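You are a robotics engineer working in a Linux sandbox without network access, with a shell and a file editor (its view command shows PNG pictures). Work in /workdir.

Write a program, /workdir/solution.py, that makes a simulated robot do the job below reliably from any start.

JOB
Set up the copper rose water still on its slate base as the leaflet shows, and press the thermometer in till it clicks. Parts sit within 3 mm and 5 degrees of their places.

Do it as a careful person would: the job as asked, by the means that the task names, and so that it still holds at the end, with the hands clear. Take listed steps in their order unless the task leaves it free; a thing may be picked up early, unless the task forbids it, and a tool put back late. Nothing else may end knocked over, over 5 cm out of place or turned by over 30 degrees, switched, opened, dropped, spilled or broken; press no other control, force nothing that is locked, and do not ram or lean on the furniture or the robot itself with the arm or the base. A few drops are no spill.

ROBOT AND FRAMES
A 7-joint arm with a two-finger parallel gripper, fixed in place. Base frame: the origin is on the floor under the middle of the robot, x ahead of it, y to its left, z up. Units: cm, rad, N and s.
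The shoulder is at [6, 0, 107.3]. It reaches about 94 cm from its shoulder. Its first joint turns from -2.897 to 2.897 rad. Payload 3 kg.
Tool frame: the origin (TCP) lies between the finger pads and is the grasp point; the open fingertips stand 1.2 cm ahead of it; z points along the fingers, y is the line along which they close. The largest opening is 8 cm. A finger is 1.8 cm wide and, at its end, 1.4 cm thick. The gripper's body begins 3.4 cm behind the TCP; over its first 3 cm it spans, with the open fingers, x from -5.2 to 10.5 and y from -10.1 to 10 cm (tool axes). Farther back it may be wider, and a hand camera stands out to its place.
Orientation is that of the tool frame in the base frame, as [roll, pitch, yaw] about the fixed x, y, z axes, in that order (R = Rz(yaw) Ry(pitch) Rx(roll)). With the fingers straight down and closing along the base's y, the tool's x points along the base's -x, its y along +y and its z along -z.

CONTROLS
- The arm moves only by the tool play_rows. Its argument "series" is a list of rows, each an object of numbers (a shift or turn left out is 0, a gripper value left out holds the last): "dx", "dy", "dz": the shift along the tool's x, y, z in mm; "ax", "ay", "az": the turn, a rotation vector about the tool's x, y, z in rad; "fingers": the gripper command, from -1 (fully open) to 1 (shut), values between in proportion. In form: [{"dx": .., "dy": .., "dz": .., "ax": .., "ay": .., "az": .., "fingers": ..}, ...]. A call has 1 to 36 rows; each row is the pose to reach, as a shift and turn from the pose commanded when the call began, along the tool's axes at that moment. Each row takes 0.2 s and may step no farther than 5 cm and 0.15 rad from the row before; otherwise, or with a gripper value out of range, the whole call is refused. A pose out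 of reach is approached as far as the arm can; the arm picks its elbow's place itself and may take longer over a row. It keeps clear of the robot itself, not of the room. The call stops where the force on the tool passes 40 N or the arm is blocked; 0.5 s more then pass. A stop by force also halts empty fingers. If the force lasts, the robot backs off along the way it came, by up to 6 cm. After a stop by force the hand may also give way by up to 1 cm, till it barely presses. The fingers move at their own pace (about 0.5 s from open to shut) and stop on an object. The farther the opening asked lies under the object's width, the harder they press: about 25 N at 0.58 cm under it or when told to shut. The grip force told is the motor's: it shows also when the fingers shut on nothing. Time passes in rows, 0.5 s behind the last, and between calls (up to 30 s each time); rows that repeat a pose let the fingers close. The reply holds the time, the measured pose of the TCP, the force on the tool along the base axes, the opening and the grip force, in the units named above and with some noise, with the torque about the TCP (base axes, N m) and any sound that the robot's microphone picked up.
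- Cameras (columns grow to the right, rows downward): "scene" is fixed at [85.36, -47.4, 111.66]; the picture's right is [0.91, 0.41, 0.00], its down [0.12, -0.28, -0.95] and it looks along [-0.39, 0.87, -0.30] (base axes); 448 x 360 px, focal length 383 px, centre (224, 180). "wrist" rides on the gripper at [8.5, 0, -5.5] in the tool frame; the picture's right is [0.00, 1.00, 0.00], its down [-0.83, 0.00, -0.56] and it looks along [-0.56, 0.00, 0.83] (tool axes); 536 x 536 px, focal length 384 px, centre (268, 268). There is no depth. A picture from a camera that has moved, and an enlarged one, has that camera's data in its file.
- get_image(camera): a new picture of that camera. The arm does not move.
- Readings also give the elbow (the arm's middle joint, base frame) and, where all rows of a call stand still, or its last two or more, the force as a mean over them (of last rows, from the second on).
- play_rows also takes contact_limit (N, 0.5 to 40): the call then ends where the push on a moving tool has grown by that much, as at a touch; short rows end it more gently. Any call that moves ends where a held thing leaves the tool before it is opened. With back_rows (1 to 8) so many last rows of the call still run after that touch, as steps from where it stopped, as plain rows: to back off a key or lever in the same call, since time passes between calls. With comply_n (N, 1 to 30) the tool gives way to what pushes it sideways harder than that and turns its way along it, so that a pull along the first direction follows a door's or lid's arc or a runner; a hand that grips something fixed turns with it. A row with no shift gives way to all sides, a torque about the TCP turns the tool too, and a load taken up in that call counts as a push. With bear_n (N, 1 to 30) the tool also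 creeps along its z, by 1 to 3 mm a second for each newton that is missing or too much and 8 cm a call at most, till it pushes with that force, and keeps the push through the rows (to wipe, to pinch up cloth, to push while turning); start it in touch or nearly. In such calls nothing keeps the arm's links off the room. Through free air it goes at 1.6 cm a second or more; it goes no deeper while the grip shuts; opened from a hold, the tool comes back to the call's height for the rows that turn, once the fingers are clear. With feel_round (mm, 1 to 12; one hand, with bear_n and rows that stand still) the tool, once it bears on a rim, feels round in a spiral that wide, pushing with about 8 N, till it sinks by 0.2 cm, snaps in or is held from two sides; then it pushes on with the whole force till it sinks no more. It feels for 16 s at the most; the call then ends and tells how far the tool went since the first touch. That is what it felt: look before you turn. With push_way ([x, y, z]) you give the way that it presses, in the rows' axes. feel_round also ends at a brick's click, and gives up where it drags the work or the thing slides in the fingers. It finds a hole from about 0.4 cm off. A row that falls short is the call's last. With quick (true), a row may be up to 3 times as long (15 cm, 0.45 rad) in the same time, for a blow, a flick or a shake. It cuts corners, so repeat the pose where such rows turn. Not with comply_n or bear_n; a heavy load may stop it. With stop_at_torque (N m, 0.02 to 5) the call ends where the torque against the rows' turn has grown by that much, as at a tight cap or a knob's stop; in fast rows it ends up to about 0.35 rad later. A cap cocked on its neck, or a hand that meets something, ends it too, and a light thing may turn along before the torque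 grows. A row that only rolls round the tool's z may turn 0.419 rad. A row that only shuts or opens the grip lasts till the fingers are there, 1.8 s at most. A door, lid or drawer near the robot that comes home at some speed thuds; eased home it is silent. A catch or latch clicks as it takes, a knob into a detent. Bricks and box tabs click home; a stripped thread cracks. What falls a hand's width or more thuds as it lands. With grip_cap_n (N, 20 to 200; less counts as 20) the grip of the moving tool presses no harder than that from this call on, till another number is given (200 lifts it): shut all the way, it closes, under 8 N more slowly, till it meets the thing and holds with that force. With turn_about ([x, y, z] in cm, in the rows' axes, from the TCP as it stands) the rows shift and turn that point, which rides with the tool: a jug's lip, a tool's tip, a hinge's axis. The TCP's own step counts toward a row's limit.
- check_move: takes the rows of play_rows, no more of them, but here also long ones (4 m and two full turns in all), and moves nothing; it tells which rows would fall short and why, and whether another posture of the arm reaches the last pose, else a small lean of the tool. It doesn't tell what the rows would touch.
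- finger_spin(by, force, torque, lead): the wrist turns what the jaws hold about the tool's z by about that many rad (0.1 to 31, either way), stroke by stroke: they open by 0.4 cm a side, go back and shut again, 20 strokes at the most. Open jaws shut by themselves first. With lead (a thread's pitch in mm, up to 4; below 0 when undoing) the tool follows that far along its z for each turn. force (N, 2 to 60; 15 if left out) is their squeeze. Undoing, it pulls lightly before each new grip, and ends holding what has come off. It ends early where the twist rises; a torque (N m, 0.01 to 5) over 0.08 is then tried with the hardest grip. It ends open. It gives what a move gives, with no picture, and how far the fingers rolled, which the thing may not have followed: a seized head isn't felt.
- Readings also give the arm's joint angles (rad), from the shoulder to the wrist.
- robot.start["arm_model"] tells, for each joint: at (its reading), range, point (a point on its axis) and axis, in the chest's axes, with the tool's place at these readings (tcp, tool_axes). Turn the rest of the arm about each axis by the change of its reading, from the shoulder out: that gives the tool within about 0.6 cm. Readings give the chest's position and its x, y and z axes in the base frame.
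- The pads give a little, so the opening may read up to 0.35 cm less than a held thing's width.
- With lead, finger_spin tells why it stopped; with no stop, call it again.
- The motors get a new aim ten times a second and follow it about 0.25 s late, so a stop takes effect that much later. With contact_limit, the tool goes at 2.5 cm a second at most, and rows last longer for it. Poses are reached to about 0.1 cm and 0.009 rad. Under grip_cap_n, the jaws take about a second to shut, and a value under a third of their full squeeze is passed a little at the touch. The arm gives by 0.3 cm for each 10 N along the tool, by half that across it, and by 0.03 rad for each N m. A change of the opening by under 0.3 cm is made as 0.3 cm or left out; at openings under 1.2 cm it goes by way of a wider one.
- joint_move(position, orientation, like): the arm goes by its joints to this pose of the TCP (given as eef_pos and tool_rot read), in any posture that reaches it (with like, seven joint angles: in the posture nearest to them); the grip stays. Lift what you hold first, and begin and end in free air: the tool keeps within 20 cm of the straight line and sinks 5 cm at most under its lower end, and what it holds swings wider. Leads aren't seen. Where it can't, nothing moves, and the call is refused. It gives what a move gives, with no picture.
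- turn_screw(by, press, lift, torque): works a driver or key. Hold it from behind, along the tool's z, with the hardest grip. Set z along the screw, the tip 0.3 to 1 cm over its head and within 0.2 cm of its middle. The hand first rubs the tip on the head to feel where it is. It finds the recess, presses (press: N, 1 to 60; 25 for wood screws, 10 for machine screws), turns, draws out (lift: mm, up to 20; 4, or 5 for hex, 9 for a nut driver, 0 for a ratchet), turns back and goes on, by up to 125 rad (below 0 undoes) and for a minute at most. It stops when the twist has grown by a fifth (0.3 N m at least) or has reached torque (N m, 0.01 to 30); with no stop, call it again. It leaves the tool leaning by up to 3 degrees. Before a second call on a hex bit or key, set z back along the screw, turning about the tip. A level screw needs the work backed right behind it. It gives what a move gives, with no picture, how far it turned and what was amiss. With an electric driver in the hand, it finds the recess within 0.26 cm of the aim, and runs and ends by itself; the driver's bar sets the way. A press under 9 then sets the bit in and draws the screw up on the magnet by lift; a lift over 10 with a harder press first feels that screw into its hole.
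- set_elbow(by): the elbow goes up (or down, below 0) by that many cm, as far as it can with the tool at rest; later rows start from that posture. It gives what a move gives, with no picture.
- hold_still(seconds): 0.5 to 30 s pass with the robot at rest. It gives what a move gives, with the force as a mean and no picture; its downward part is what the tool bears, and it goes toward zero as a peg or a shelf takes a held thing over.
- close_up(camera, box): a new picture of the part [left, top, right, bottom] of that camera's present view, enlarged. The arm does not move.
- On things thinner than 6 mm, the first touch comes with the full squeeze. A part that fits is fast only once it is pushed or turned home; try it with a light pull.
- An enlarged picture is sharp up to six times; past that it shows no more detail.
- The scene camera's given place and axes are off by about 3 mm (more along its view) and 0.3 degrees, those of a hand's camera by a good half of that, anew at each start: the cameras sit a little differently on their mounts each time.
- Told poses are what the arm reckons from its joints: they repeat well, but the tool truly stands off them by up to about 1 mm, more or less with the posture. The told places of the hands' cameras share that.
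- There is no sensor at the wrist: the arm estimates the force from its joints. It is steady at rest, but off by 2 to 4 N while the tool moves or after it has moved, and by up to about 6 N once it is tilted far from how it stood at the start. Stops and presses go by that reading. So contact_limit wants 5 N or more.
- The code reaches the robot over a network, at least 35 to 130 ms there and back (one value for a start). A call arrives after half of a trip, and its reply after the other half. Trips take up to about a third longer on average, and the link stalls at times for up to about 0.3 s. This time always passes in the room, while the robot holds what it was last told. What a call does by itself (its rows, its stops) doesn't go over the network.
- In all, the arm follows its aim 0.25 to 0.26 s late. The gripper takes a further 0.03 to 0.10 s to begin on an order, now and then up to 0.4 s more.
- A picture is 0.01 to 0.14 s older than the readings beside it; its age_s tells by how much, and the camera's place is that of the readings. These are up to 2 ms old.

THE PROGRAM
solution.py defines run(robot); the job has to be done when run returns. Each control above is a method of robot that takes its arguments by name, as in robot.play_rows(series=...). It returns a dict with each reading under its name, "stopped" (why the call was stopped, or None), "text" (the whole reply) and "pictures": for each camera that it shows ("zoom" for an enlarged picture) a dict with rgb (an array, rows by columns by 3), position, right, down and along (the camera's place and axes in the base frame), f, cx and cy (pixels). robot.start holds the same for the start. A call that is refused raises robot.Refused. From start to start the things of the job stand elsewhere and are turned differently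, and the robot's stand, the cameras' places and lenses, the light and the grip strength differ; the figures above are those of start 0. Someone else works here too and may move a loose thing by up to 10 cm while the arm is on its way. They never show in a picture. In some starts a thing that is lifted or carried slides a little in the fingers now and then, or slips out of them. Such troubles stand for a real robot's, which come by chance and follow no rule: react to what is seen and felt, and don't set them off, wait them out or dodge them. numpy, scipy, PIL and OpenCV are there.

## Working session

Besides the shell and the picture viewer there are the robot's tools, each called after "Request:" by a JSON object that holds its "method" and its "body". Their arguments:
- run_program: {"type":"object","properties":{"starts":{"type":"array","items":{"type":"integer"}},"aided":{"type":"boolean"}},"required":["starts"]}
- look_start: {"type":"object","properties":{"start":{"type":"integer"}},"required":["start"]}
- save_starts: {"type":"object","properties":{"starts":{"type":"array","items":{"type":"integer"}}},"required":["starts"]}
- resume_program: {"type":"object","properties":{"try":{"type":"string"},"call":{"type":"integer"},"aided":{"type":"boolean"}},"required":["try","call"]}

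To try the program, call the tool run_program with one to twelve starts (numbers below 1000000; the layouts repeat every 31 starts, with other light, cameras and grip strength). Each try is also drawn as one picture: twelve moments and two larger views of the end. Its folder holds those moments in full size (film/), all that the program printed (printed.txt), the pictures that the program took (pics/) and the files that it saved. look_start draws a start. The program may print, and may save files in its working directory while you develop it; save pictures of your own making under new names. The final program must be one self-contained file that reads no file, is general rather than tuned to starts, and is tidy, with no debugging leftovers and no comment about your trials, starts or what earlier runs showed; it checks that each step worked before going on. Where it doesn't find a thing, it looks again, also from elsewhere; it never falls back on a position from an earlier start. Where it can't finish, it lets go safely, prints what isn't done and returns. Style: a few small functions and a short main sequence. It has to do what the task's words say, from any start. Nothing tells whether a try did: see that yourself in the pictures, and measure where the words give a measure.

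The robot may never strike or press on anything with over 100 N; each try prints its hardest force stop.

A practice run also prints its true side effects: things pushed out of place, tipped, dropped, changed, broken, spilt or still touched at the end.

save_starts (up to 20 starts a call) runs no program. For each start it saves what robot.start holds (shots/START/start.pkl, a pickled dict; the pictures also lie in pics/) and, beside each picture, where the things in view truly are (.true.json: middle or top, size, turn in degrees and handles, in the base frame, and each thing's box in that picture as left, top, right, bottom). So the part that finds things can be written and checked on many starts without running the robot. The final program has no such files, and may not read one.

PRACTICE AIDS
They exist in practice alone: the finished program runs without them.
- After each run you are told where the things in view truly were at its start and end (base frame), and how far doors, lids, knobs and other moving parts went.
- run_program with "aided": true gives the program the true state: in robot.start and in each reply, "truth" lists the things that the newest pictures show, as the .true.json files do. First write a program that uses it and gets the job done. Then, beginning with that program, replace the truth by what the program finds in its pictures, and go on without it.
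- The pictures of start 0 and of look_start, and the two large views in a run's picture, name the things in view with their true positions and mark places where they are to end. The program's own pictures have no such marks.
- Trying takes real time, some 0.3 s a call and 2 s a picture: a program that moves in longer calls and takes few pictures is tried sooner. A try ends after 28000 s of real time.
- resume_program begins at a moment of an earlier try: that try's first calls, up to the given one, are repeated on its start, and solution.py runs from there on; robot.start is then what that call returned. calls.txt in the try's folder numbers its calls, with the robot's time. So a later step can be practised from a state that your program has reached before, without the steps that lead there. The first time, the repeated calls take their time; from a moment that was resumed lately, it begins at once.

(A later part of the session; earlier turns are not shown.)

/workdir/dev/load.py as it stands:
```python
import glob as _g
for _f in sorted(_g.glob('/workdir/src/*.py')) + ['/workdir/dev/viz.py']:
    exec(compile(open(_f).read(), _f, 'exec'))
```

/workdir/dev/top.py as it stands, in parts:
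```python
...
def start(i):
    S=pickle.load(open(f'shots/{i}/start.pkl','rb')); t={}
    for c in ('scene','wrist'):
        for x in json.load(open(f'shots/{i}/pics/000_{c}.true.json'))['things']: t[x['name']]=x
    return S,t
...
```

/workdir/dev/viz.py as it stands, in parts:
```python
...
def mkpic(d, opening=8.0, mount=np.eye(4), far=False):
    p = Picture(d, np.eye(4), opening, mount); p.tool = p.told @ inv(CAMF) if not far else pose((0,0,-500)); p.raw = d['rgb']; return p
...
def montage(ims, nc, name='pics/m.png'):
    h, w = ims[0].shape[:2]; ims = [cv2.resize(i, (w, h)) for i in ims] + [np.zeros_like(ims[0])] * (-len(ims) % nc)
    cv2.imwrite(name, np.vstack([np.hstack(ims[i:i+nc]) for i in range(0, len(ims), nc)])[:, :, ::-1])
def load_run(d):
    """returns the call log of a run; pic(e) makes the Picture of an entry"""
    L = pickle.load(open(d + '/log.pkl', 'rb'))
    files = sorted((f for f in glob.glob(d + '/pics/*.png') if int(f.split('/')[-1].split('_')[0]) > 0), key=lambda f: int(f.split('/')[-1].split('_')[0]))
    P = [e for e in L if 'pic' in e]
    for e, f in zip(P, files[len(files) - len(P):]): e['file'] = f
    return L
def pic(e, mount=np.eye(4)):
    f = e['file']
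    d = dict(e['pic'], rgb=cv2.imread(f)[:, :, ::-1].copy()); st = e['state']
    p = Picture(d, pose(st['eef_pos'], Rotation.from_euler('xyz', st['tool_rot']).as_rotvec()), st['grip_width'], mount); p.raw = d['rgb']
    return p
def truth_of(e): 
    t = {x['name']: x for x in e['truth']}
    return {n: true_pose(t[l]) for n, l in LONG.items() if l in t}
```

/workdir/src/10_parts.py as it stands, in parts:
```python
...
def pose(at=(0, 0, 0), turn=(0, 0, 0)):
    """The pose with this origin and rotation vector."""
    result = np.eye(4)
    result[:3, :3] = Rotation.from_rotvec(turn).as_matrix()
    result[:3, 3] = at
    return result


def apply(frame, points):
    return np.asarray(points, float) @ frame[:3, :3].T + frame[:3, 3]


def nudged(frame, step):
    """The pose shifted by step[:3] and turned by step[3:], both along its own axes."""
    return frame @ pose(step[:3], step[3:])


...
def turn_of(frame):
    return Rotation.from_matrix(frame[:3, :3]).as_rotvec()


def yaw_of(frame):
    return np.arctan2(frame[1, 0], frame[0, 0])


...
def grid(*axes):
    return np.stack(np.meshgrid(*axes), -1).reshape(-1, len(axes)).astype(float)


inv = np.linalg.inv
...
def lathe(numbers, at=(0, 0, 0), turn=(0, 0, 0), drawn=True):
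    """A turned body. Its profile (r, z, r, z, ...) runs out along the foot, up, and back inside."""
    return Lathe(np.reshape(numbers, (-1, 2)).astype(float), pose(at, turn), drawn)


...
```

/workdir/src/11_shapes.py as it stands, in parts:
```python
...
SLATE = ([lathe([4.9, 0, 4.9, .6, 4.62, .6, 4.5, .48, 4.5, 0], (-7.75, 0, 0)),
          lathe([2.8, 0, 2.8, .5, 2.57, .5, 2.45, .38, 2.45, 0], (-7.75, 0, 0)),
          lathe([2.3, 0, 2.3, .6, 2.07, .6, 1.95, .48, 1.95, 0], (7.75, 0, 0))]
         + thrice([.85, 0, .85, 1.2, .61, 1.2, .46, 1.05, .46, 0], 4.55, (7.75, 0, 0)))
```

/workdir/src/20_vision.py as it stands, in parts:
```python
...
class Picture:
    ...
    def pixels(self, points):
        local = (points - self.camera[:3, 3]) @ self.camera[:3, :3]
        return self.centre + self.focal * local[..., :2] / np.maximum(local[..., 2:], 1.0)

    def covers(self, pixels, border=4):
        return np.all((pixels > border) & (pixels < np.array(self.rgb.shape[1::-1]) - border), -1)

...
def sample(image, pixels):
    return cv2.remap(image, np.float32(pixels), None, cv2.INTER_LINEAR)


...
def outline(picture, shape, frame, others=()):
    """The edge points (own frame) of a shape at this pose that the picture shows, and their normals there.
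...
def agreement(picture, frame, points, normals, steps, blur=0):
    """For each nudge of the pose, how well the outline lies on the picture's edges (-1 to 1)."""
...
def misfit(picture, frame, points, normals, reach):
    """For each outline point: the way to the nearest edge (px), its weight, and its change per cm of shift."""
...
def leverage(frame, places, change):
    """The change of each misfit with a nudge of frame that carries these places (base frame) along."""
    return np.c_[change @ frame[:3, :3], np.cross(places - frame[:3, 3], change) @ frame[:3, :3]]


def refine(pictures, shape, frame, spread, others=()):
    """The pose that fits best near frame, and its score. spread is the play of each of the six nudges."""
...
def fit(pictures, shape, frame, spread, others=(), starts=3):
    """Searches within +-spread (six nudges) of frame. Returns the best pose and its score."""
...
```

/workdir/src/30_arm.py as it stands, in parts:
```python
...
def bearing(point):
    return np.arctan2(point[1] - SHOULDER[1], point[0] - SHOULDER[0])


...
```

View /workdir/pics/m.png

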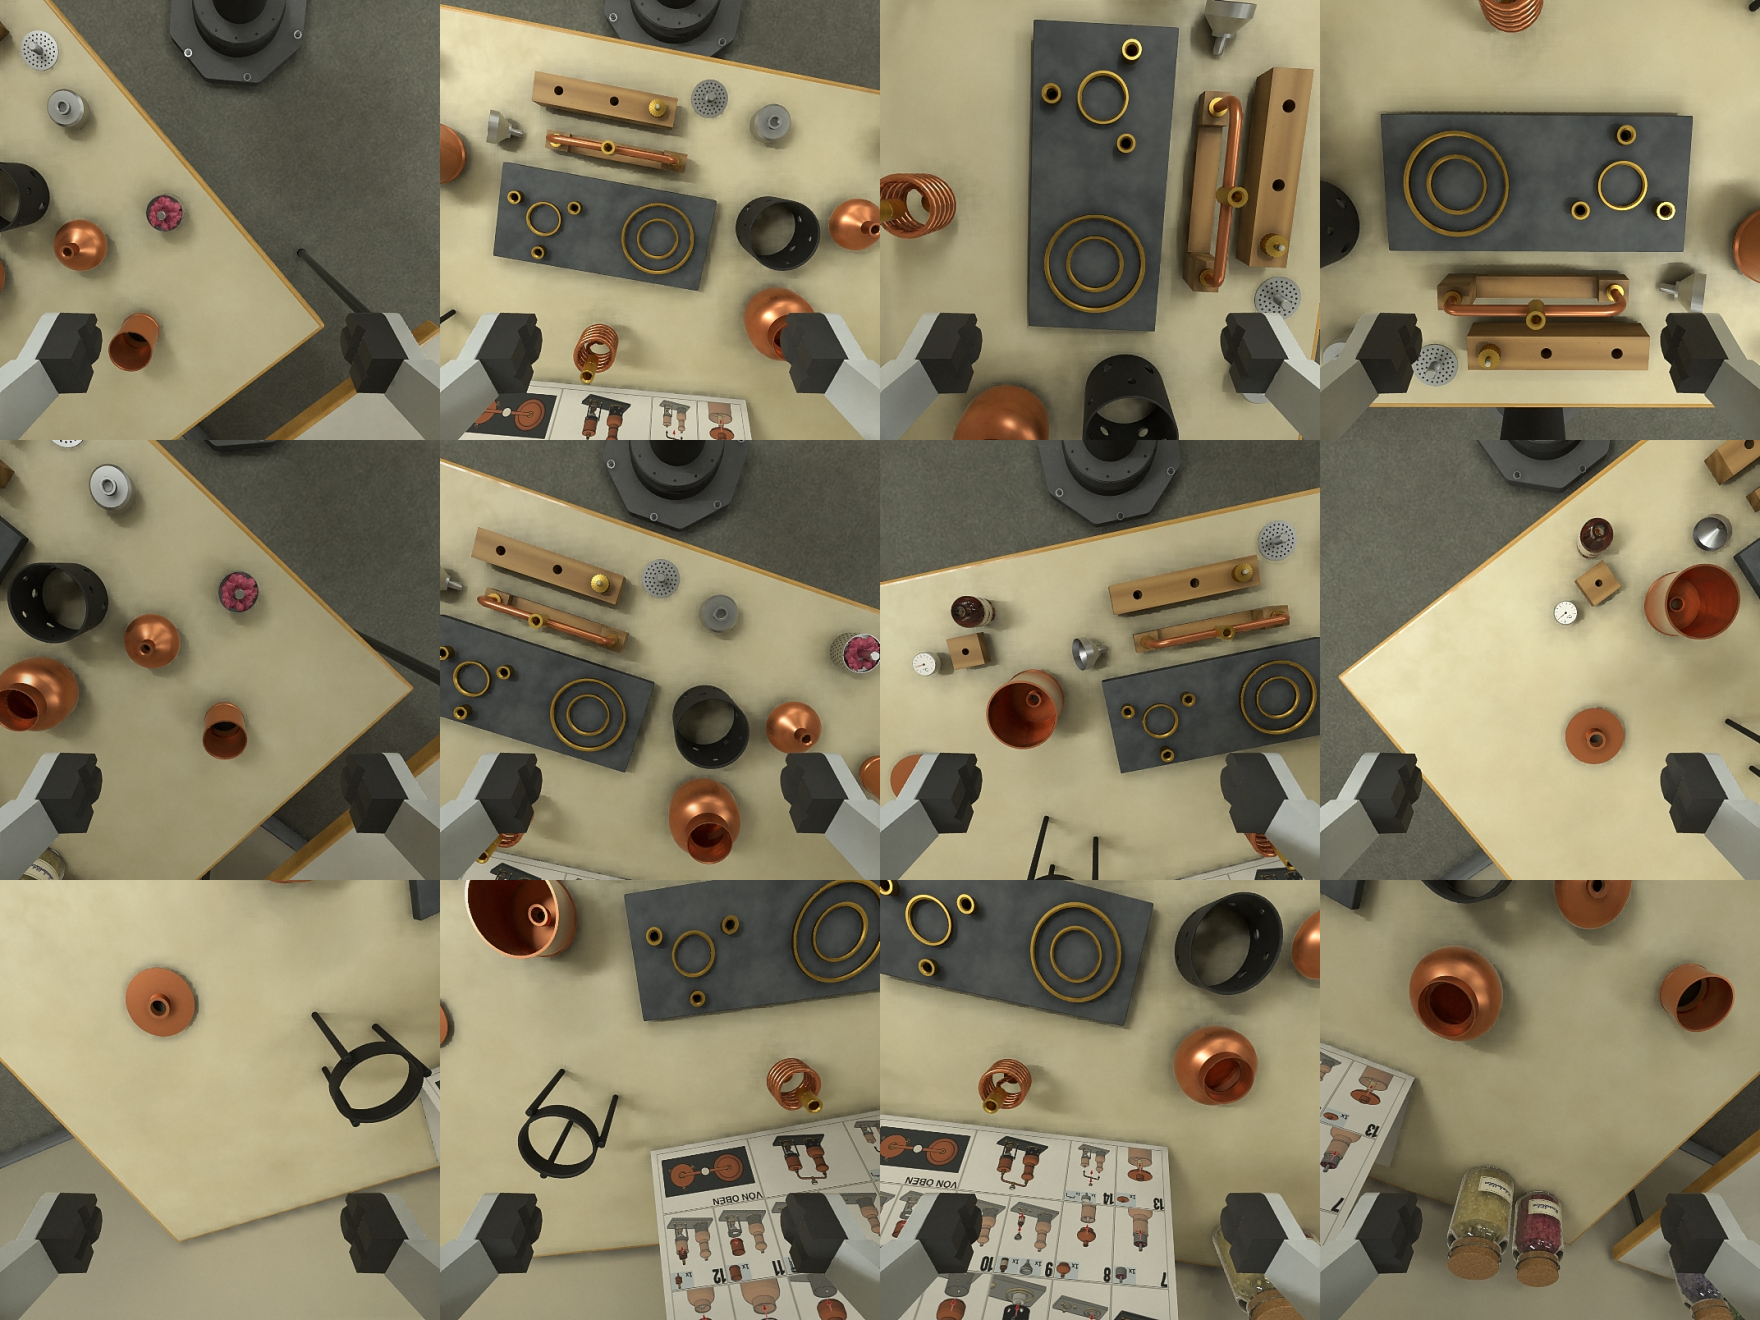

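Request:
{"method": "run_program", "body": {"starts": [26,29,9,25,13,4], "aided": true}}

```text
start 26: the program ran to its end; ended at 53 s after 28 calls; force stops 0; side effects: none; picture: runs/010_start26/film.png
truly, at the start (base frame, cm): spirit burner middle [50.2, 47.9, 75.6], turned 55.0 degrees; wick holder middle [29.5, 27.4, 77.7], turned -45.0 degrees; stove ring middle [25.6, 48.6, 77.3], turned -57.0 degrees; copper boiler middle [34.1, 60.2, 77.8], turned 171.0 degrees; sieve plate middle [9.4, 47.4, 74.9], turned -141.0 degrees; copper column middle [18.6, 69.2, 77.1], turned 157.0 degrees; petal basket middle [-0.2, 56.5, 76.8], turned 2.0 degrees; copper helmet middle [17.6, 56.5, 77.1], turned -55.0 degrees; rose water bottle middle [48.8, 6.2, 77.4], turned -115.0 degrees; steel funnel middle [25.7, 24.1, 76.0], turned -34.0 degrees; tripod middle [64.1, 25.3, 80.2], turned 125.0 degrees; cooler pot middle [54.3, 15.8, 77.9], turned -38.0 degrees; cooling coil middle [41.8, 7.0, 76.4], turned 25.0 degrees; cooler lid middle [74.8, 1.8, 75.1], turned -164.0 degrees; swan neck pipe middle [37.0, 28.5, 78.5], turned -45.0 degrees; dial thermometer middle [58.6, -1.0, 75.3], turned -19.0 degrees
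truly, at the end (base frame, cm): spirit burner middle [50.2, 47.9, 75.6], turned 55.0 degrees; wick holder middle [29.5, 27.4, 77.7], turned -45.0 degrees; stove ring middle [25.6, 48.6, 77.3], turned -57.0 degrees; copper boiler middle [34.1, 60.2, 77.8], turned 171.0 degrees; sieve plate middle [9.4, 47.4, 74.9], turned -141.0 degrees; copper column middle [18.6, 69.2, 77.1], turned 157.0 degrees; petal basket middle [-0.2, 56.5, 76.8], turned 2.0 degrees; copper helmet middle [17.6, 56.5, 77.1], turned -55.0 degrees; rose water bottle middle [48.8, 6.2, 77.4], turned -115.0 degrees; steel funnel middle [25.7, 24.1, 76.0], turned -34.0 degrees; tripod middle [64.1, 25.3, 80.2], turned 125.0 degrees; cooler pot middle [54.3, 15.8, 77.9], turned -38.0 degrees; cooling coil middle [41.8, 7.0, 76.4], turned 25.0 degrees; cooler lid middle [74.8, 1.8, 75.1], turned -164.0 degrees; swan neck pipe middle [37.0, 28.5, 78.5], turned -45.0 degrees; dial thermometer middle [58.6, -1.0, 75.3], turned -19.0 degrees
find [  1.1   60.   109.65   0.     0.     0.45  -0.  ] [-0.11 -0.05 -0.01] [-0.    0.01  0.  ]
survey [  0.41  45.49 107.42   0.    -0.     0.45   0.  ] [-0.01 -0.01 -0.02] [ 0.    0.01 -0.  ]
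clock 52.6

start 29: the program ran to its end; ended at 51 s after 28 calls; force stops 0; side effects: none; picture: runs/010_start29/film.png
truly, at the start (base frame, cm): spirit burner middle [63.7, 31.0, 75.6], turned 101.0 degrees; wick holder middle [50.3, 3.5, 77.7], turned -90.0 degrees; stove ring middle [60.1, 21.8, 77.3], turned -91.0 degrees; copper boiler middle [76.7, 27.2, 77.8], turned 138.0 degrees; sieve plate middle [49.2, 19.9, 74.9], turned 87.0 degrees; copper column middle [79.0, 43.0, 77.1], turned -80.0 degrees; petal basket middle [47.0, 29.4, 76.8], turned 76.0 degrees; copper helmet middle [48.6, 38.7, 77.1], turned -173.0 degrees; rose water bottle middle [57.7, -40.0, 77.4], turned -33.0 degrees; steel funnel middle [44.7, -1.1, 75.3], turned 33.0 degrees; tripod middle [73.1, -26.0, 80.2], turned -159.0 degrees; cooler pot middle [59.9, -26.6, 77.9], turned 92.0 degrees; cooling coil middle [53.8, -14.2, 79.7], turned -1.0 degrees; cooler lid middle [71.0, -46.4, 75.1], turned 118.0 degrees; swan neck pipe middle [56.3, -1.0, 78.5], turned -90.0 degrees; dial thermometer middle [43.8, -15.2, 75.3], turned -161.0 degrees
truly, at the end (base frame, cm): spirit burner middle [63.7, 31.0, 75.6], turned 101.0 degrees; wick holder middle [50.3, 3.5, 77.7], turned -90.0 degrees; stove ring middle [60.1, 21.8, 77.3], turned -91.0 degrees; copper boiler middle [76.7, 27.2, 77.8], turned 138.0 degrees; sieve plate middle [49.2, 19.9, 74.9], turned 87.0 degrees; copper column middle [79.0, 43.0, 77.1], turned -80.0 degrees; petal basket middle [47.0, 29.4, 76.8], turned 76.0 degrees; copper helmet middle [48.6, 38.7, 77.1], turned -173.0 degrees; rose water bottle middle [57.7, -40.0, 77.4], turned -33.0 degrees; steel funnel middle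 [44.7, -1.1, 75.3], turned 33.0 degrees; tripod middle [73.1, -26.0, 80.2], turned -159.0 degrees; cooler pot middle [59.9, -26.6, 77.9], turned 92.0 degrees; cooling coil middle [53.8, -14.2, 79.7], turned -1.0 degrees; cooler lid middle [71.0, -46.4, 75.1], turned 118.0 degrees; swan neck pipe middle [56.3, -1.0, 78.5], turned -90.0 degrees; dial thermometer middle [43.8, -15.2, 75.3], turned -161.0 degrees
slate [-0.09 60.95 97.35 -1.5   0.    0.45 -0.  ] [-0.06  0.12 -0.08] [-0.  0. -0.]
slate [-0.02 61.92 97.77  0.   -0.    0.3   0.  ] [-0.04  0.02  0.02] [0.01 0.   0.  ]
survey [  0.68  64.21 107.42   0.    -0.     0.45   0.  ] [ 0.1  -0.01 -0.11] [-0.01  0.   -0.  ]
survey [  0.25  52.34 107.42   0.    -0.     0.45   0.  ] [-0.04  0.02 -0.04] [ 0.   -0.01  0.  ]
clock 50.8

start 9: the program ran to its end; ended at 52 s after 28 calls; force stops 0; side effects: none; picture: runs/010_start9/film.png
truly, at the start (base frame, cm): spirit burner middle [51.9, -7.3, 75.6], turned 145.0 degrees; wick holder middle [41.6, -22.5, 77.7], turned -135.0 degrees; stove ring middle [85.9, -35.4, 77.3], turned 119.0 degrees; copper boiler middle [73.4, -29.4, 77.8], turned 131.0 degrees; sieve plate middle [54.4, -16.5, 74.9], turned -52.0 degrees; copper column middle [65.4, -15.4, 77.1], turned -29.0 degrees; petal basket middle [67.9, 0.5, 76.8], turned 160.0 degrees; copper helmet middle [82.8, -4.6, 77.1], turned -128.0 degrees; rose water bottle middle [32.5, -37.5, 77.4], turned 112.0 degrees; steel funnel middle [33.3, -22.3, 76.0], turned 81.0 degrees; tripod middle [41.8, -62.3, 80.2], turned 174.0 degrees; cooler pot middle [29.9, -54.0, 77.9], turned 1.0 degrees; cooling coil middle [66.9, -42.0, 79.7], turned 22.0 degrees; cooler lid middle [12.0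, -60.7, 75.1], turned 85.0 degrees; swan neck pipe middle [42.6, -29.9, 78.5], turned -135.0 degrees; dial thermometer middle [26.0, -33.1, 75.3], turned 99.0 degrees
truly, at the end (base frame, cm): spirit burner middle [51.9, -7.3, 75.6], turned 145.0 degrees; wick holder middle [41.6, -22.5, 77.7], turned -135.0 degrees; stove ring middle [85.9, -35.4, 77.3], turned 119.0 degrees; copper boiler middle [73.4, -29.4, 77.8], turned 131.0 degrees; sieve plate middle [54.4, -16.5, 74.9], turned -52.0 degrees; copper column middle [65.4, -15.4, 77.1], turned -29.0 degrees; petal basket middle [67.9, 0.5, 76.8], turned 160.0 degrees; copper helmet middle [82.8, -4.6, 77.1], turned -128.0 degrees; rose water bottle middle [32.5, -37.5, 77.4], turned 112.0 degrees; steel funnel middle [33.3, -22.3, 76.0], turned 81.0 degrees; tripod middle [41.8, -62.3, 80.2], turned 174.0 degrees; cooler pot middle [29.9, -54.0, 77.9], turned 1.0 degrees; cooling coil middle [66.9, -42.0, 79.7], turned 22.0 degrees; cooler lid middle [12.0, -60.7, 75.1], turned 85.0 degrees; swan neck pipe middle [42.6, -29.9, 78.5], turned -135.0 degrees; dial thermometer middle [26.0, -33.1, 75.3], turned 99.0 degrees
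find [ -0.59  60.   109.65   0.     0.     0.45  -0.  ] [-0.07 -0.06 -0.04] [-0.    0.   -0.01]
slate [-0.67 57.7  97.69 -1.61 -0.    0.15  0.  ] [0.05 0.05 0.03] [-0.   -0.01 -0.  ]
slate [-0.71 58.8  97.77  0.    0.    0.3  -0.  ] [ 0.05 -0.03 -0.01] [-0.01 -0.   -0.  ]
slate [-0.63 57.84 97.35  1.49  0.    0.45 -0.  ] [-0.03 -0.04  0.01] [-0.    0.01  0.  ]
survey [ -0.    65.61 107.42   0.    -0.     0.45   0.  ] [ 0.17  0.07 -0.14] [-0.01  0.   -0.01]
survey [ -1.25  72.19 107.23   0.    -0.     0.15  -0.  ] [-0.05 -0.01 -0.  ] [0.   0.   0.01]
survey [ -0.91  69.36 107.68   0.     0.     0.3    0.  ] [0.11 0.03 0.07] [ 0. -0.  0.]
survey [ -0.54  66.24 107.23  -0.     0.     0.15  -0.  ] [0.12 0.   0.  ] [ 0. -0.  0.]
clock 52.4

start 25: the program ran to its end; ended at 50 s after 28 calls; force stops 0; side effects: none; picture: runs/010_start25/film.png
truly, at the start (base frame, cm): spirit burner middle [43.5, 17.0, 75.6], turned -158.0 degrees; wick holder middle [45.3, 8.5, 77.7], turned -90.0 degrees; stove ring middle [52.5, 29.3, 77.3], turned 140.0 degrees; copper boiler middle [70.5, 26.5, 77.8], turned -78.0 degrees; sieve plate middle [40.9, 2.0, 74.9], turned -75.0 degrees; copper column middle [67.8, 39.9, 77.1], turned 68.0 degrees; petal basket middle [88.7, 29.9, 76.8], turned 6.0 degrees; copper helmet middle [51.3, 45.7, 77.1], turned 46.0 degrees; rose water bottle middle [43.8, -33.7, 77.4], turned 9.0 degrees; steel funnel middle [54.1, -15.2, 76.0], turned -149.0 degrees; tripod middle [71.3, -20.7, 80.2], turned -85.0 degrees; cooler pot middle [76.2, -32.3, 77.9], turned -9.0 degrees; cooling coil middle [45.1, -8.8, 79.7], turned 169.0 degrees; cooler lid middle [55.7, -28.1, 75.1], turned 103.0 degrees; swan neck pipe middle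 [51.3, 4.0, 78.5], turned -90.0 degrees; dial thermometer middle [47.0, -21.1, 75.3], turned 87.0 degrees
truly, at the end (base frame, cm): spirit burner middle [43.5, 17.0, 75.6], turned -158.0 degrees; wick holder middle [45.3, 8.5, 77.7], turned -90.0 degrees; stove ring middle [52.5, 29.3, 77.3], turned 140.0 degrees; copper boiler middle [70.5, 26.5, 77.8], turned -78.0 degrees; sieve plate middle [40.9, 2.0, 74.9], turned -75.0 degrees; copper column middle [67.8, 39.9, 77.1], turned 68.0 degrees; petal basket middle [88.7, 29.9, 76.8], turned 6.0 degrees; copper helmet middle [51.3, 45.7, 77.1], turned 46.0 degrees; rose water bottle middle [43.8, -33.7, 77.4], turned 9.0 degrees; steel funnel middle [54.1, -15.2, 76.0], turned -149.0 degrees; tripod middle [71.3, -20.7, 80.2], turned -85.0 degrees; cooler pot middle [76.2, -32.3, 77.9], turned -9.0 degrees; cooling coil middle [45.1, -8.8, 79.7], turned 169.0 degrees; cooler lid middle [55.7, -28.1, 75.1], turned 103.0 degrees; swan neck pipe middle [51.3, 4.0, 78.5], turned -90.0 degrees; dial thermometer middle [47.0, -21.1, 75.3], turned 87.0 degrees
find [  0.06  60.   109.65   0.     0.     0.45  -0.  ] [-0.12  0.05 -0.06] [0. 0. 0.]
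survey [  0.8   63.87 107.42   0.    -0.     0.45   0.  ] [-0.21 -0.02  0.08] [-0.    0.01  0.  ]
survey [ -0.14  62.99 107.23   0.     0.     0.15  -0.  ] [ 0.1  -0.05  0.  ] [ 0.01  0.   -0.  ]
clock 50.2

start 13: the program ran to its end; ended at 53 s after 28 calls; force stops 0; side effects: none; picture: runs/010_start13/film.png
truly, at the start (base frame, cm): spirit burner middle [12.2, 69.7, 75.6], turned -165.0 degrees; wick holder middle [26.0, 38.1, 77.7], turned -45.0 degrees; stove ring middle [20.7, 59.3, 77.3], turned -33.0 degrees; copper boiler middle [29.3, 69.9, 77.8], turned -159.0 degrees; sieve plate middle [14.0, 49.8, 74.9], turned 38.0 degrees; copper column middle [21.9, 83.0, 77.1], turned 101.0 degrees; petal basket middle [1.2, 76.8, 76.8], turned -3.0 degrees; copper helmet middle [3.1, 63.7, 77.1], turned 6.0 degrees; rose water bottle middle [41.6, 27.6, 77.4], turned 124.0 degrees; steel funnel middle [20.9, 46.1, 76.0], turned 125.0 degrees; tripod middle [67.9, 41.1, 80.2], turned 77.0 degrees; cooler pot middle [56.9, 28.4, 77.9], turned 60.0 degrees; cooling coil middle [57.7, 14.4, 79.7], turned 102.0 degrees; cooler lid middle [74.3, 24.6, 75.1], turned 126.0 degrees; swan neck pipe middle [33.4, 39.1, 78.5], turned -45.0 degrees; dial thermometer middle [45.0, 18.5, 75.3], turned -11.0 degrees
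truly, at the end (base frame, cm): spirit burner middle [12.2, 69.7, 75.6], turned -165.0 degrees; wick holder middle [26.0, 38.1, 77.7], turned -45.0 degrees; stove ring middle [20.7, 59.3, 77.3], turned -33.0 degrees; copper boiler middle [29.3, 69.9, 77.8], turned -159.0 degrees; sieve plate middle [14.0, 49.8, 74.9], turned 38.0 degrees; copper column middle [21.9, 83.0, 77.1], turned 101.0 degrees; petal basket middle [1.2, 76.8, 76.8], turned -3.0 degrees; copper helmet middle [3.1, 63.7, 77.1], turned 6.0 degrees; rose water bottle middle [41.6, 27.6, 77.4], turned 124.0 degrees; steel funnel middle [20.9, 46.1, 76.0], turned 125.0 degrees; tripod middle [67.9, 41.1, 80.2], turned 77.0 degrees; cooler pot middle [56.9, 28.4, 77.9], turned 60.0 degrees; cooling coil middle [57.7, 14.4, 79.7], turned 102.0 degrees; cooler lid middle [74.3, 24.6, 75.1], turned 126.0 degrees; swan neck pipe middle [33.4, 39.1, 78.5], turned -45.0 degrees; dial thermometer middle [45.0, 18.5, 75.3], turned -11.0 degrees
find [  0.79  60.   109.65   0.    -0.     0.45   0.  ] [-0.04 -0.02  0.01] [-0.01  0.    0.  ]
find [  1.49  60.   109.65   0.    -0.     0.45   0.  ] [0.05 0.07 0.26] [0.01 0.   0.  ]
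slate [ 1.   58.22 97.35  1.49  0.    0.45 -0.  ] [-0.02  0.    0.03] [ 0.    0.   -0.01]
slate [ 0.93 53.65 97.35  3.1  -0.    0.45  0.  ] [-0.03  0.02 -0.01] [ 0.   -0.    0.01]
survey [  1.61  63.39 107.68  -0.    -0.     0.3   -0.  ] [0.1  0.11 0.16] [ 0.  0. -0.]
clock 53.0

start 4: the program ran to its end; ended at 52 s after 28 calls; force stops 0; side effects: none; picture: runs/010_start4/film.png
truly, at the start (base frame, cm): spirit burner middle [0.4, 61.4, 75.6], turned -120.0 degrees; wick holder middle [21.5, 40.3, 77.7], turned 0.0 degrees; stove ring middle [3.2, 49.8, 77.3], turned 105.0 degrees; copper boiler middle [0.7, 80.7, 77.8], turned -56.0 degrees; sieve plate middle [20.8, 33.0, 74.9], turned -142.0 degrees; copper column middle [-20.4, 53.1, 77.1], turned -54.0 degrees; petal basket middle [1.9, 36.1, 76.8], turned -26.0 degrees; copper helmet middle [-9.8, 45.4, 77.1], turned 24.0 degrees; rose water bottle middle [44.7, 34.6, 77.4], turned -67.0 degrees; steel funnel middle [27.0, 40.3, 77.5], turned 0.0 degrees; tripod middle [51.4, 61.8, 80.2], turned 126.0 degrees; cooler pot middle [46.3, 44.0, 77.9], turned -89.0 degrees; cooling coil middle [57.2, 36.0, 79.7], turned -20.0 degrees; cooler lid middle [65.9, 62.5, 75.1], turned 135.0 degrees; swan neck pipe middle [26.0, 46.3, 78.5], turned 0.0 degrees; dial thermometer middle [63.0, 42.9, 75.3], turned -21.0 degrees
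truly, at the end (base frame, cm): spirit burner middle [0.4, 61.4, 75.6], turned -120.0 degrees; wick holder middle [21.5, 40.3, 77.7], turned 0.0 degrees; stove ring middle [3.2, 49.8, 77.3], turned 105.0 degrees; copper boiler middle [0.7, 80.7, 77.8], turned -56.0 degrees; sieve plate middle [20.8, 33.0, 74.9], turned -142.0 degrees; copper column middle [-20.4, 53.1, 77.1], turned -54.0 degrees; petal basket middle [1.9, 36.1, 76.8], turned -26.0 degrees; copper helmet middle [-9.8, 45.4, 77.1], turned 24.0 degrees; rose water bottle middle [44.7, 34.6, 77.4], turned -67.0 degrees; steel funnel middle [27.0, 40.3, 77.5], turned 0.0 degrees; tripod middle [51.4, 61.8, 80.2], turned 126.0 degrees; cooler pot middle [46.3, 44.0, 77.9], turned -89.0 degrees; cooling coil middle [57.2, 36.0, 79.7], turned -20.0 degrees; cooler lid middle [65.9, 62.5, 75.1], turned 135.0 degrees; swan neck pipe middle [26.0, 46.3, 78.5], turned 0.0 degrees; dial thermometer middle [63.0, 42.9, 75.3], turned -21.0 degrees
survey [  1.98  50.81 107.42   0.    -0.     0.45   0.  ] [-0.13 -0.    0.04] [ 0.  0. -0.]
survey [  1.4   47.5  107.42   0.    -0.     0.45   0.  ] [0.16 0.   0.02] [-0. -0. -0.]
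survey [  0.86  76.33 104.22   0.     0.    -0.15   0.  ] [-0.08 -0.05 -0.  ] [0.   0.01 0.  ]
clock 51.7
```

```bash
cd /workdir; cat >> src/20_vision.py <<'EOF'

def search(pictures, shape, frames, reach, count=4, others=()):
    """The best fits (pose, score) of a shape among level shifts of up to reach from any of the frames."""
    shifts = grid(*[np.linspace(-reach, reach, int(reach / 0.2) + 1)] * 2, [0])
    peaks = []
    for frame in frames:
        steps, total, weight = np.c_[shifts @ frame[:3, :3], 0 * shifts], np.zeros(len(shifts)), 0.5
        for picture in pictures:
            if picture.covers(picture.pixels(frame[:3, 3])):
                points, normals = outline(picture, shape, frame)
                every = len(points) // 60 + 1
                total += agreement(picture, frame, points[::every], normals[::every], steps, 1.3)
                weight += len(points) > 0
        peaks.append((total.max() / weight, nudged(frame, steps[total.argmax()])))
    peaks = sorted(peaks, key=lambda peak: -peak[0])[:count]
    return sorted((refine(pictures, shape, frame, np.array([.3, .3, .03, 0, 0, .05]), others) for _, frame in peaks), key=lambda found: -found[1])


def calibrate(pictures, shape, frame):
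    """Pictures of one upright shape from several sides tell its pose and how the camera sits on its mount."""
    spread, total = np.array([1, 1, 1, 0, 0, .05, .2, .2, .2, .004, .004, .004]), np.zeros(12)
    for reach in (8, 8, 6, 4, 3, 3, 2, 2):
        normal, pull = np.eye(12), -total
        for picture in pictures:
            points, normals = outline(picture, shape, frame)
            way, weight, change = misfit(picture, frame, points, normals, reach)
            places = apply(frame, points)
            rows = np.c_[leverage(frame, places, change), -leverage(picture.camera, places, change)] * spread
            normal, pull = normal + 0.3 * (rows.T * weight) @ rows, pull + 0.3 * (rows.T * weight) @ way
        step = np.linalg.solve(normal, pull)
        frame, total = nudged(frame, (step * spread)[:6]), total + step
        mount = nudged(np.eye(4), (total * spread)[6:])
        for picture in pictures:
            picture.camera = picture.told @ mount
    return frame, mount

EOF
cat > dev/s1.py <<'EOF'
exec(open('/workdir/dev/load.py').read())
import glob
RUNS=sorted(glob.glob('runs/009*')+glob.glob('runs/010*'))
def all_truth(L):
    t={}
    for e in L:
        if e.get('truth'): t.update(truth_of(e))
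    return t
if __name__=='__main__':
  out={}
  for r in RUNS:
    L=load_run(r); E=[e for e in L if 'pic' in e]; tr=all_truth(L); S0=tr['pipe']@pose((.27,10.47,1.2))
    for e in E[:2]:
        t=time.time(); p=pic(e); c=p.camera[:3,3]; b=bearing(c)
        rings=[lathe(l.profile) for l in SLATE[:2]]
        spots=[pose(apply(pose((6,0,75.8),(0,0,b)),q)) for q in grid(np.arange(34,83,12),np.arange(-24,25,12),[0])]
        F,s=search([p],rings,spots,6)[0]
        G,s2=search([p],SLATE,[F@pose(turn=(0,0,a))@pose((7.75,0,0)) for a in np.arange(0,6.28,.04)],0.2,3)[0]
        print(r,'rings %.2f slate %.2f'%(s,s2),(inv(S0)@G)[:3,3],round(yaw_of(inv(S0)@G),3),'%.1fs'%(time.time()-t))
    P=[pic(e) for e in E if e['tag']=='slate']; t=time.time()
    S,m=calibrate(P,SLATE,S0@pose((.3,-.3,0),(0,0,.02)))
    print('   cal',(inv(S0)@S)[:3,3],round(yaw_of(inv(S0)@S),4),m[:3,3],turn_of(m),'%.1fs'%(time.time()-t),[np.round((inv(S)@refine([p],SLATE,S,np.array([.2,.2,0,0,0,0]))[0])[:2,3],2).tolist() for p in P], refine(P,SLATE,S,np.zeros(6))[1])
    out[r]=(S,m)
  pickle.dump(out,open('dev/cal.pkl','wb'))
EOF
python3 dev/s1.py
```

```text
runs/009_start16 rings 0.67 slate 0.45 [-11.924  -6.42   -0.001] -2.192 0.5s
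runs/009_start16 rings 0.74 slate 0.71 [-7.052 -7.823  0.003] -1.49 1.0s
   cal [0.06  0.019 0.018] 0.0004 [-0.014  0.092 -0.038] [-0.001  0.     0.   ] 0.2s [[-0.01, 0.01], [-0.01, 0.01], [-0.0, 0.0], [-0.01, 0.02]] 0.6941142456354196
runs/009_start5 rings 0.35 slate 0.18 [-19.966 -36.521   0.   ] 0.865 0.6s
runs/009_start5 rings 0.74 slate 0.68 [-0.07   0.228  0.011] -0.004 0.9s
   cal [ 0.012 -0.017  0.134] 0.0016 [-0.028 -0.227 -0.108] [-0.004  0.     0.   ] 0.2s [[-0.01, 0.05], [-0.05, 0.09], [-0.09, 0.03], [-0.02, 0.01]] 0.6277197533351374
runs/010_start13 rings 0.70 slate 0.70 [ 0.054  0.038 -0.029] 0.004 0.9s
runs/010_start13 rings 0.71 slate 0.52 [-1.391 -3.946 -0.002] -0.544 0.7s
   cal [0.027 0.001 0.056] 0.0039 [ 0.052 -0.086 -0.225] [-0.003 -0.001 -0.   ] 0.2s [[-0.01, 0.05], [-0.06, 0.05], [-0.06, 0.03], [-0.04, 0.01]] 0.6598944326186209
runs/010_start25 rings 0.37 slate 0.22 [-39.212  -3.168  -0.   ] 1.207 1.0s
runs/010_start25 rings 0.74 slate 0.72 [-0.006 -0.175  0.023] 0.002 1.0s
   cal [ 0.017 -0.032  0.499] 0.0037 [ 0.153  0.024 -0.353] [-0.005 -0.005 -0.002] 0.2s [[-0.12, 0.03], [-0.04, 0.01], [-0.01, 0.02], [-0.0, 0.02]] 0.6367816356340941
runs/010_start26 rings 0.70 slate 0.62 [-11.451  -6.919  -0.004] -2.065 0.7s
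runs/010_start26 rings 0.74 slate 0.67 [-0.018 -0.013 -0.017] 0.008 1.0s
   cal [ 0.035 -0.041 -0.036] 0.0034 [-0.045 -0.093 -0.135] [-0.002  0.002  0.001] 0.2s [[-0.02, 0.02], [0.0, 0.01], [-0.0, 0.0], [-0.01, 0.01]] 0.6784845517562745
runs/010_start29 rings 0.70 slate 0.67 [ 0.311 -0.018 -0.016] 0.003 0.9s
runs/010_start29 rings 0.71 slate 0.60 [-1.762 -5.026  0.003] -0.744 0.7s
   cal [ 0.079 -0.07   0.154] 0.0005 [ 0.182 -0.09  -0.332] [-0.003 -0.    -0.001] 0.2s [[-0.03, -0.0], [0.01, 0.04], [-0.06, 0.1], [-0.12, 0.03]] 0.6273056817421562
runs/010_start4 rings 0.40 slate 0.21 [ 13.391 -47.599   0.001] -1.039 0.6s
runs/010_start4 rings 0.73 slate 0.64 [-0.182 -0.014 -0.004] 0.004 1.0s
   cal [ 0.045 -0.066  0.275] 0.0041 [-0.258  0.182 -0.4  ] [-0.     0.005  0.002] 0.2s [[-0.1, 0.1], [-0.16, 0.03], [-0.01, -0.01], [-0.06, 0.1]] 0.5608269493503941
runs/010_start9 rings 0.35 slate 0.15 [-18.676 -29.833   0.   ] 1.152 0.6s
runs/010_start9 rings 0.75 slate 0.68 [-0.065  0.021  0.007] -0.002 1.0s
   cal [ 0.005 -0.006  0.274] 0.0068 [ 0.1    0.107 -0.296] [-0.001 -0.003 -0.002] 0.2s [[-0.08, 0.06], [-0.02, 0.01], [-0.03, 0.03], [-0.01, 0.04]] 0.636680821147325
```

```bash
cd /workdir; python3 - <<'EOF'
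s=open('src/20_vision.py').read()
s=s[:s.index('def calibrate(')]+'''def calibrate(pictures, shape, frame):
    """Pictures of one upright shape from several sides tell its pose and how the camera sits on its mount."""
    spread, normal, pull = np.array([1, 1, .02, 0, 0, .05, .2, .2, .2, .004, .004, .004]), np.eye(12), np.zeros(12)
    for picture in pictures:
        seen, _ = fit([picture], shape, frame, [.7, .7, .5, .005, .005, .015], starts=6)
        points, normals = outline(picture, shape, seen)
        way, weight, change = misfit(picture, seen, points, normals, 2)
        places = apply(frame, points)
        way += ((picture.pixels(apply(seen, points)) - picture.pixels(places)) * normals).sum(1)
        rows = np.c_[leverage(frame, places, change), -leverage(picture.camera, places, change)] * spread
        normal, pull = normal + 0.1 * (rows.T * weight) @ rows, pull + 0.1 * (rows.T * weight) @ way
    step = np.linalg.solve(normal, pull) * spread
    return nudged(frame, step[:6]), nudged(np.eye(4), step[6:])

'''
open('src/20_vision.py','w').write(s)
EOF
cat > dev/s2.py <<'EOF'
exec(open('/workdir/dev/s1.py').read().split("if __name__")[0])
print({tuple(pickle.load(open(f'shots/{i}/start.pkl','rb'))['chest position']) for i in range(31)})
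out={}
old=pickle.load(open('dev/mounts.pkl','rb'))
for r in list(old)+RUNS:
    L=load_run(r); E=[e for e in L if 'pic' in e]; tr=all_truth(L); S0=tr['pipe']@pose((.27,10.47,1.2))
    EE=[e for e in E if e['tag']=='slate'][:4]; t=time.time()
    S,m=calibrate([pic(e) for e in EE],SLATE,S0@pose((.2,-.2,0),(0,0,.005))); P=[pic(e,m) for e in EE]
    print(r,'cal',(inv(S0)@S)[:3,3],round(yaw_of(inv(S0)@S),4),m[:3,3],turn_of(m),'%.1fs'%(time.time()-t),[np.round((inv(S)@refine([p],SLATE,S,np.array([.2,.2,0,0,0,0]))[0])[:2,3],2).tolist() for p in P], round(refine(P,SLATE,S,np.zeros(6))[1],2))
    if r in old: print('    old',old[r][:3,3],turn_of(old[r]))
    out[r]=(S,m)
pickle.dump(out,open('dev/cal.pkl','wb'))
EOF
python3 dev/s2.py
```

```text
{(-0.01, -0.01, 107.29), (-0.01, -0.01, 107.28), (0.01, -0.03, 107.3), (0.01, -0.0, 107.31), (0.01, 0.0, 107.3), (-0.0, -0.01, 107.31), (-0.0, -0.01, 107.3), (-0.01, -0.02, 107.31), (-0.01, -0.01, 107.32), (-0.01, 0.02, 107.29), (-0.0, 0.02, 107.31), (-0.0, 0.02, 107.3), (0.0, 0.01, 107.29), (-0.01, 0.01, 107.31), (-0.02, -0.01, 107.29), (0.0, -0.0, 107.3), (-0.0, 0.01, 107.32), (0.01, -0.0, 107.29), (0.01, 0.0, 107.28), (-0.01, -0.01, 107.3), (-0.02, -0.02, 107.31), (-0.01, -0.02, 107.29), (0.02, 0.01, 107.31), (0.02, -0.01, 107.3)}
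runs/008_start26 cal [-0.    -0.03  -0.001] 0.0023 [-0.037 -0.049 -0.17 ] [-0.     0.001  0.001] 0.9s [[-0.01, 0.01], [0.0, -0.02], [0.01, -0.01], [0.0, 0.02]] 0.68
    old [ 0.002 -0.081 -0.156] [-0.001 -0.     0.002]
runs/008_start23 cal [-0.011  0.037 -0.   ] 0.0001 [ 0.066 -0.136 -0.092] [ 0.001 -0.001 -0.001] 0.9s [[-0.0, -0.02], [0.0, 0.0], [-0.0, 0.01], [0.01, -0.0]] 0.68
    old [ 0.027 -0.151 -0.055] [ 0.002  0.    -0.001]
runs/009_start16 cal [0.047 0.028 0.   ] -0.0006 [-0.01   0.097  0.008] [-0.  0. -0.] 0.8s [[0.0, -0.0], [-0.0, 0.0], [0.0, -0.0], [0.0, 0.01]] 0.7
runs/009_start5 cal [-0.028  0.038  0.006] -0.0012 [-0.009 -0.176  0.041] [ 0.    -0.001 -0.   ] 0.9s [[0.0, -0.01], [-0.01, 0.01], [0.0, -0.01], [0.01, 0.02]] 0.68
runs/010_start13 cal [-0.019  0.042  0.003] 0.0012 [-0.018  0.002 -0.232] [0.001 0.001 0.   ] 0.9s [[0.01, 0.0], [-0.01, -0.01], [0.02, 0.0], [-0.01, -0.01]] 0.69
runs/010_start25 cal [-0.005  0.016  0.002] 0.0 [ 0.009 -0.016  0.218] [-0.003 -0.001 -0.   ] 0.8s [[-0.02, -0.01], [-0.01, 0.02], [0.03, 0.0], [-0.0, -0.01]] 0.68
runs/010_start26 cal [ 0.025 -0.03  -0.005] 0.0025 [-0.045 -0.078 -0.14 ] [-0.001  0.002  0.001] 0.9s [[-0.01, 0.01], [0.01, 0.0], [0.01, -0.01], [-0.0, -0.01]] 0.68
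runs/010_start29 cal [ 0.017 -0.015 -0.003] -0.0025 [ 0.164 -0.019 -0.192] [0.001 0.002 0.   ] 0.8s [[0.0, 0.01], [0.0, -0.01], [0.0, -0.0], [0.0, -0.0]] 0.69
runs/010_start4 cal [-0.08   0.025 -0.005] 0.0014 [-0.183  0.165 -0.118] [-0.001  0.001  0.001] 0.9s [[0.0, -0.0], [0.0, 0.01], [0.01, -0.01], [-0.0, 0.01]] 0.69
runs/010_start9 cal [-0.022  0.063  0.002] 0.0001 [-0.025  0.088  0.039] [0. 0. 0.] 0.9s [[0.01, 0.01], [0.0, -0.01], [-0.0, 0.0], [-0.01, 0.0]] 0.69
```

```bash
cd /workdir; cat > dev/s3.py <<'EOF'
exec(open('/workdir/dev/s1.py').read().split("if __name__")[0])
from scipy.optimize import minimize
cal=pickle.load(open('dev/cal.pkl','rb')); r='runs/009_start5'; S,m=cal[r]
L=load_run(r); E=[e for e in L if 'pic' in e]; P=[pic(e,m) for e in E]; sv=P[6:]
def hit(p,u,z):
    d=p.camera[:3,:3]@np.r_[(np.array(u)*536/440-p.centre)/p.focal,1]; return p.camera[:3,3]+d*(z-p.camera[2,3])/d[2]
a=hit(sv[5],(651-440,1151-880),74.5); b=hit(sv[6],(1167-880,1147-880),74.5)
print(apply(inv(S),[a,b]),np.linalg.norm(a-b))
F0=pose((a+b)/2,(0,0,np.arctan2(*(a-b)[1::-1])))
x,y=np.meshgrid(np.arange(-25,25,1/12),np.arange(34,-4,-1/12))
def rect(p,q): 
    F=F0@pose((0,q[0],0),(q[1],0,q[2])); return sample(p.rgb,p.pixels(apply(F,np.dstack([x,y,0*x]))))
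M=(np.abs(x)<10)&(y>1)&(y<9)
def cost(q):
    A,B=rect(sv[5],q).mean(2),rect(sv[6],q).mean(2); k=M&(A>0)&(B>0); return -np.corrcoef(A[k],B[k])[0,1]
best=min((minimize(cost,[d,t,0],method='Nelder-Mead',options=dict(initial_simplex=np.array([d,t,0])+np.vstack([np.zeros(3),np.diag([.3,.03,.01])]),maxfev=120)) for d in(-.3,.3) for t in (1.05,1.15)),key=lambda o:o.fun); print(best.x,best.fun)
sc=mkpic(pickle.load(open('shots/5/start.pkl','rb'))['pictures']['scene'],far=True)
ims=[rect(p,best.x).astype(np.uint8) for p in (sv[5],sv[6],sc)]
for im in ims:
    for g in range(-25,25,5): cv2.line(im,((g+25)*12,0),((g+25)*12,12),(0,0,255)); cv2.putText(im,str(g),((g+25)*12+2,22),0,.4,(0,0,255))
    for g in range(0,34,5): cv2.line(im,(0,(34-g)*12),(30,(34-g)*12),(0,0,255)); cv2.putText(im,str(g),(2,(34-g)*12-2),0,.4,(0,0,255))
montage(ims,3); print('ok')
print('jars',[apply(inv(S),hit(sv[7],u,74.2)) for u in ((1488-1320,1190-880),(1540-1320,1208-880))], 'table corners',[apply(inv(S),hit(p,u,74)) for p,u in ((sv[0],(412,688-440)),(sv[3],(1340-1320,677-440)),(sv[4],(179,1240-880)))])
EOF
python3 dev/s3.py
```

```text
[[ 16.201  26.029  -1.306]
 [-25.566  22.784  -1.306]] 41.89335540668065
[0.086 1.059 0.012] -0.9789211463142169
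ok
jars [array([-43.791,  39.152,  -1.606]), array([-54.299,  38.939,  -1.606])] table corners [array([-65.75 , -24.766,  -1.806]), array([ 65.264, -24.567,  -1.806]), array([64.854, 46.214, -1.806])]
```

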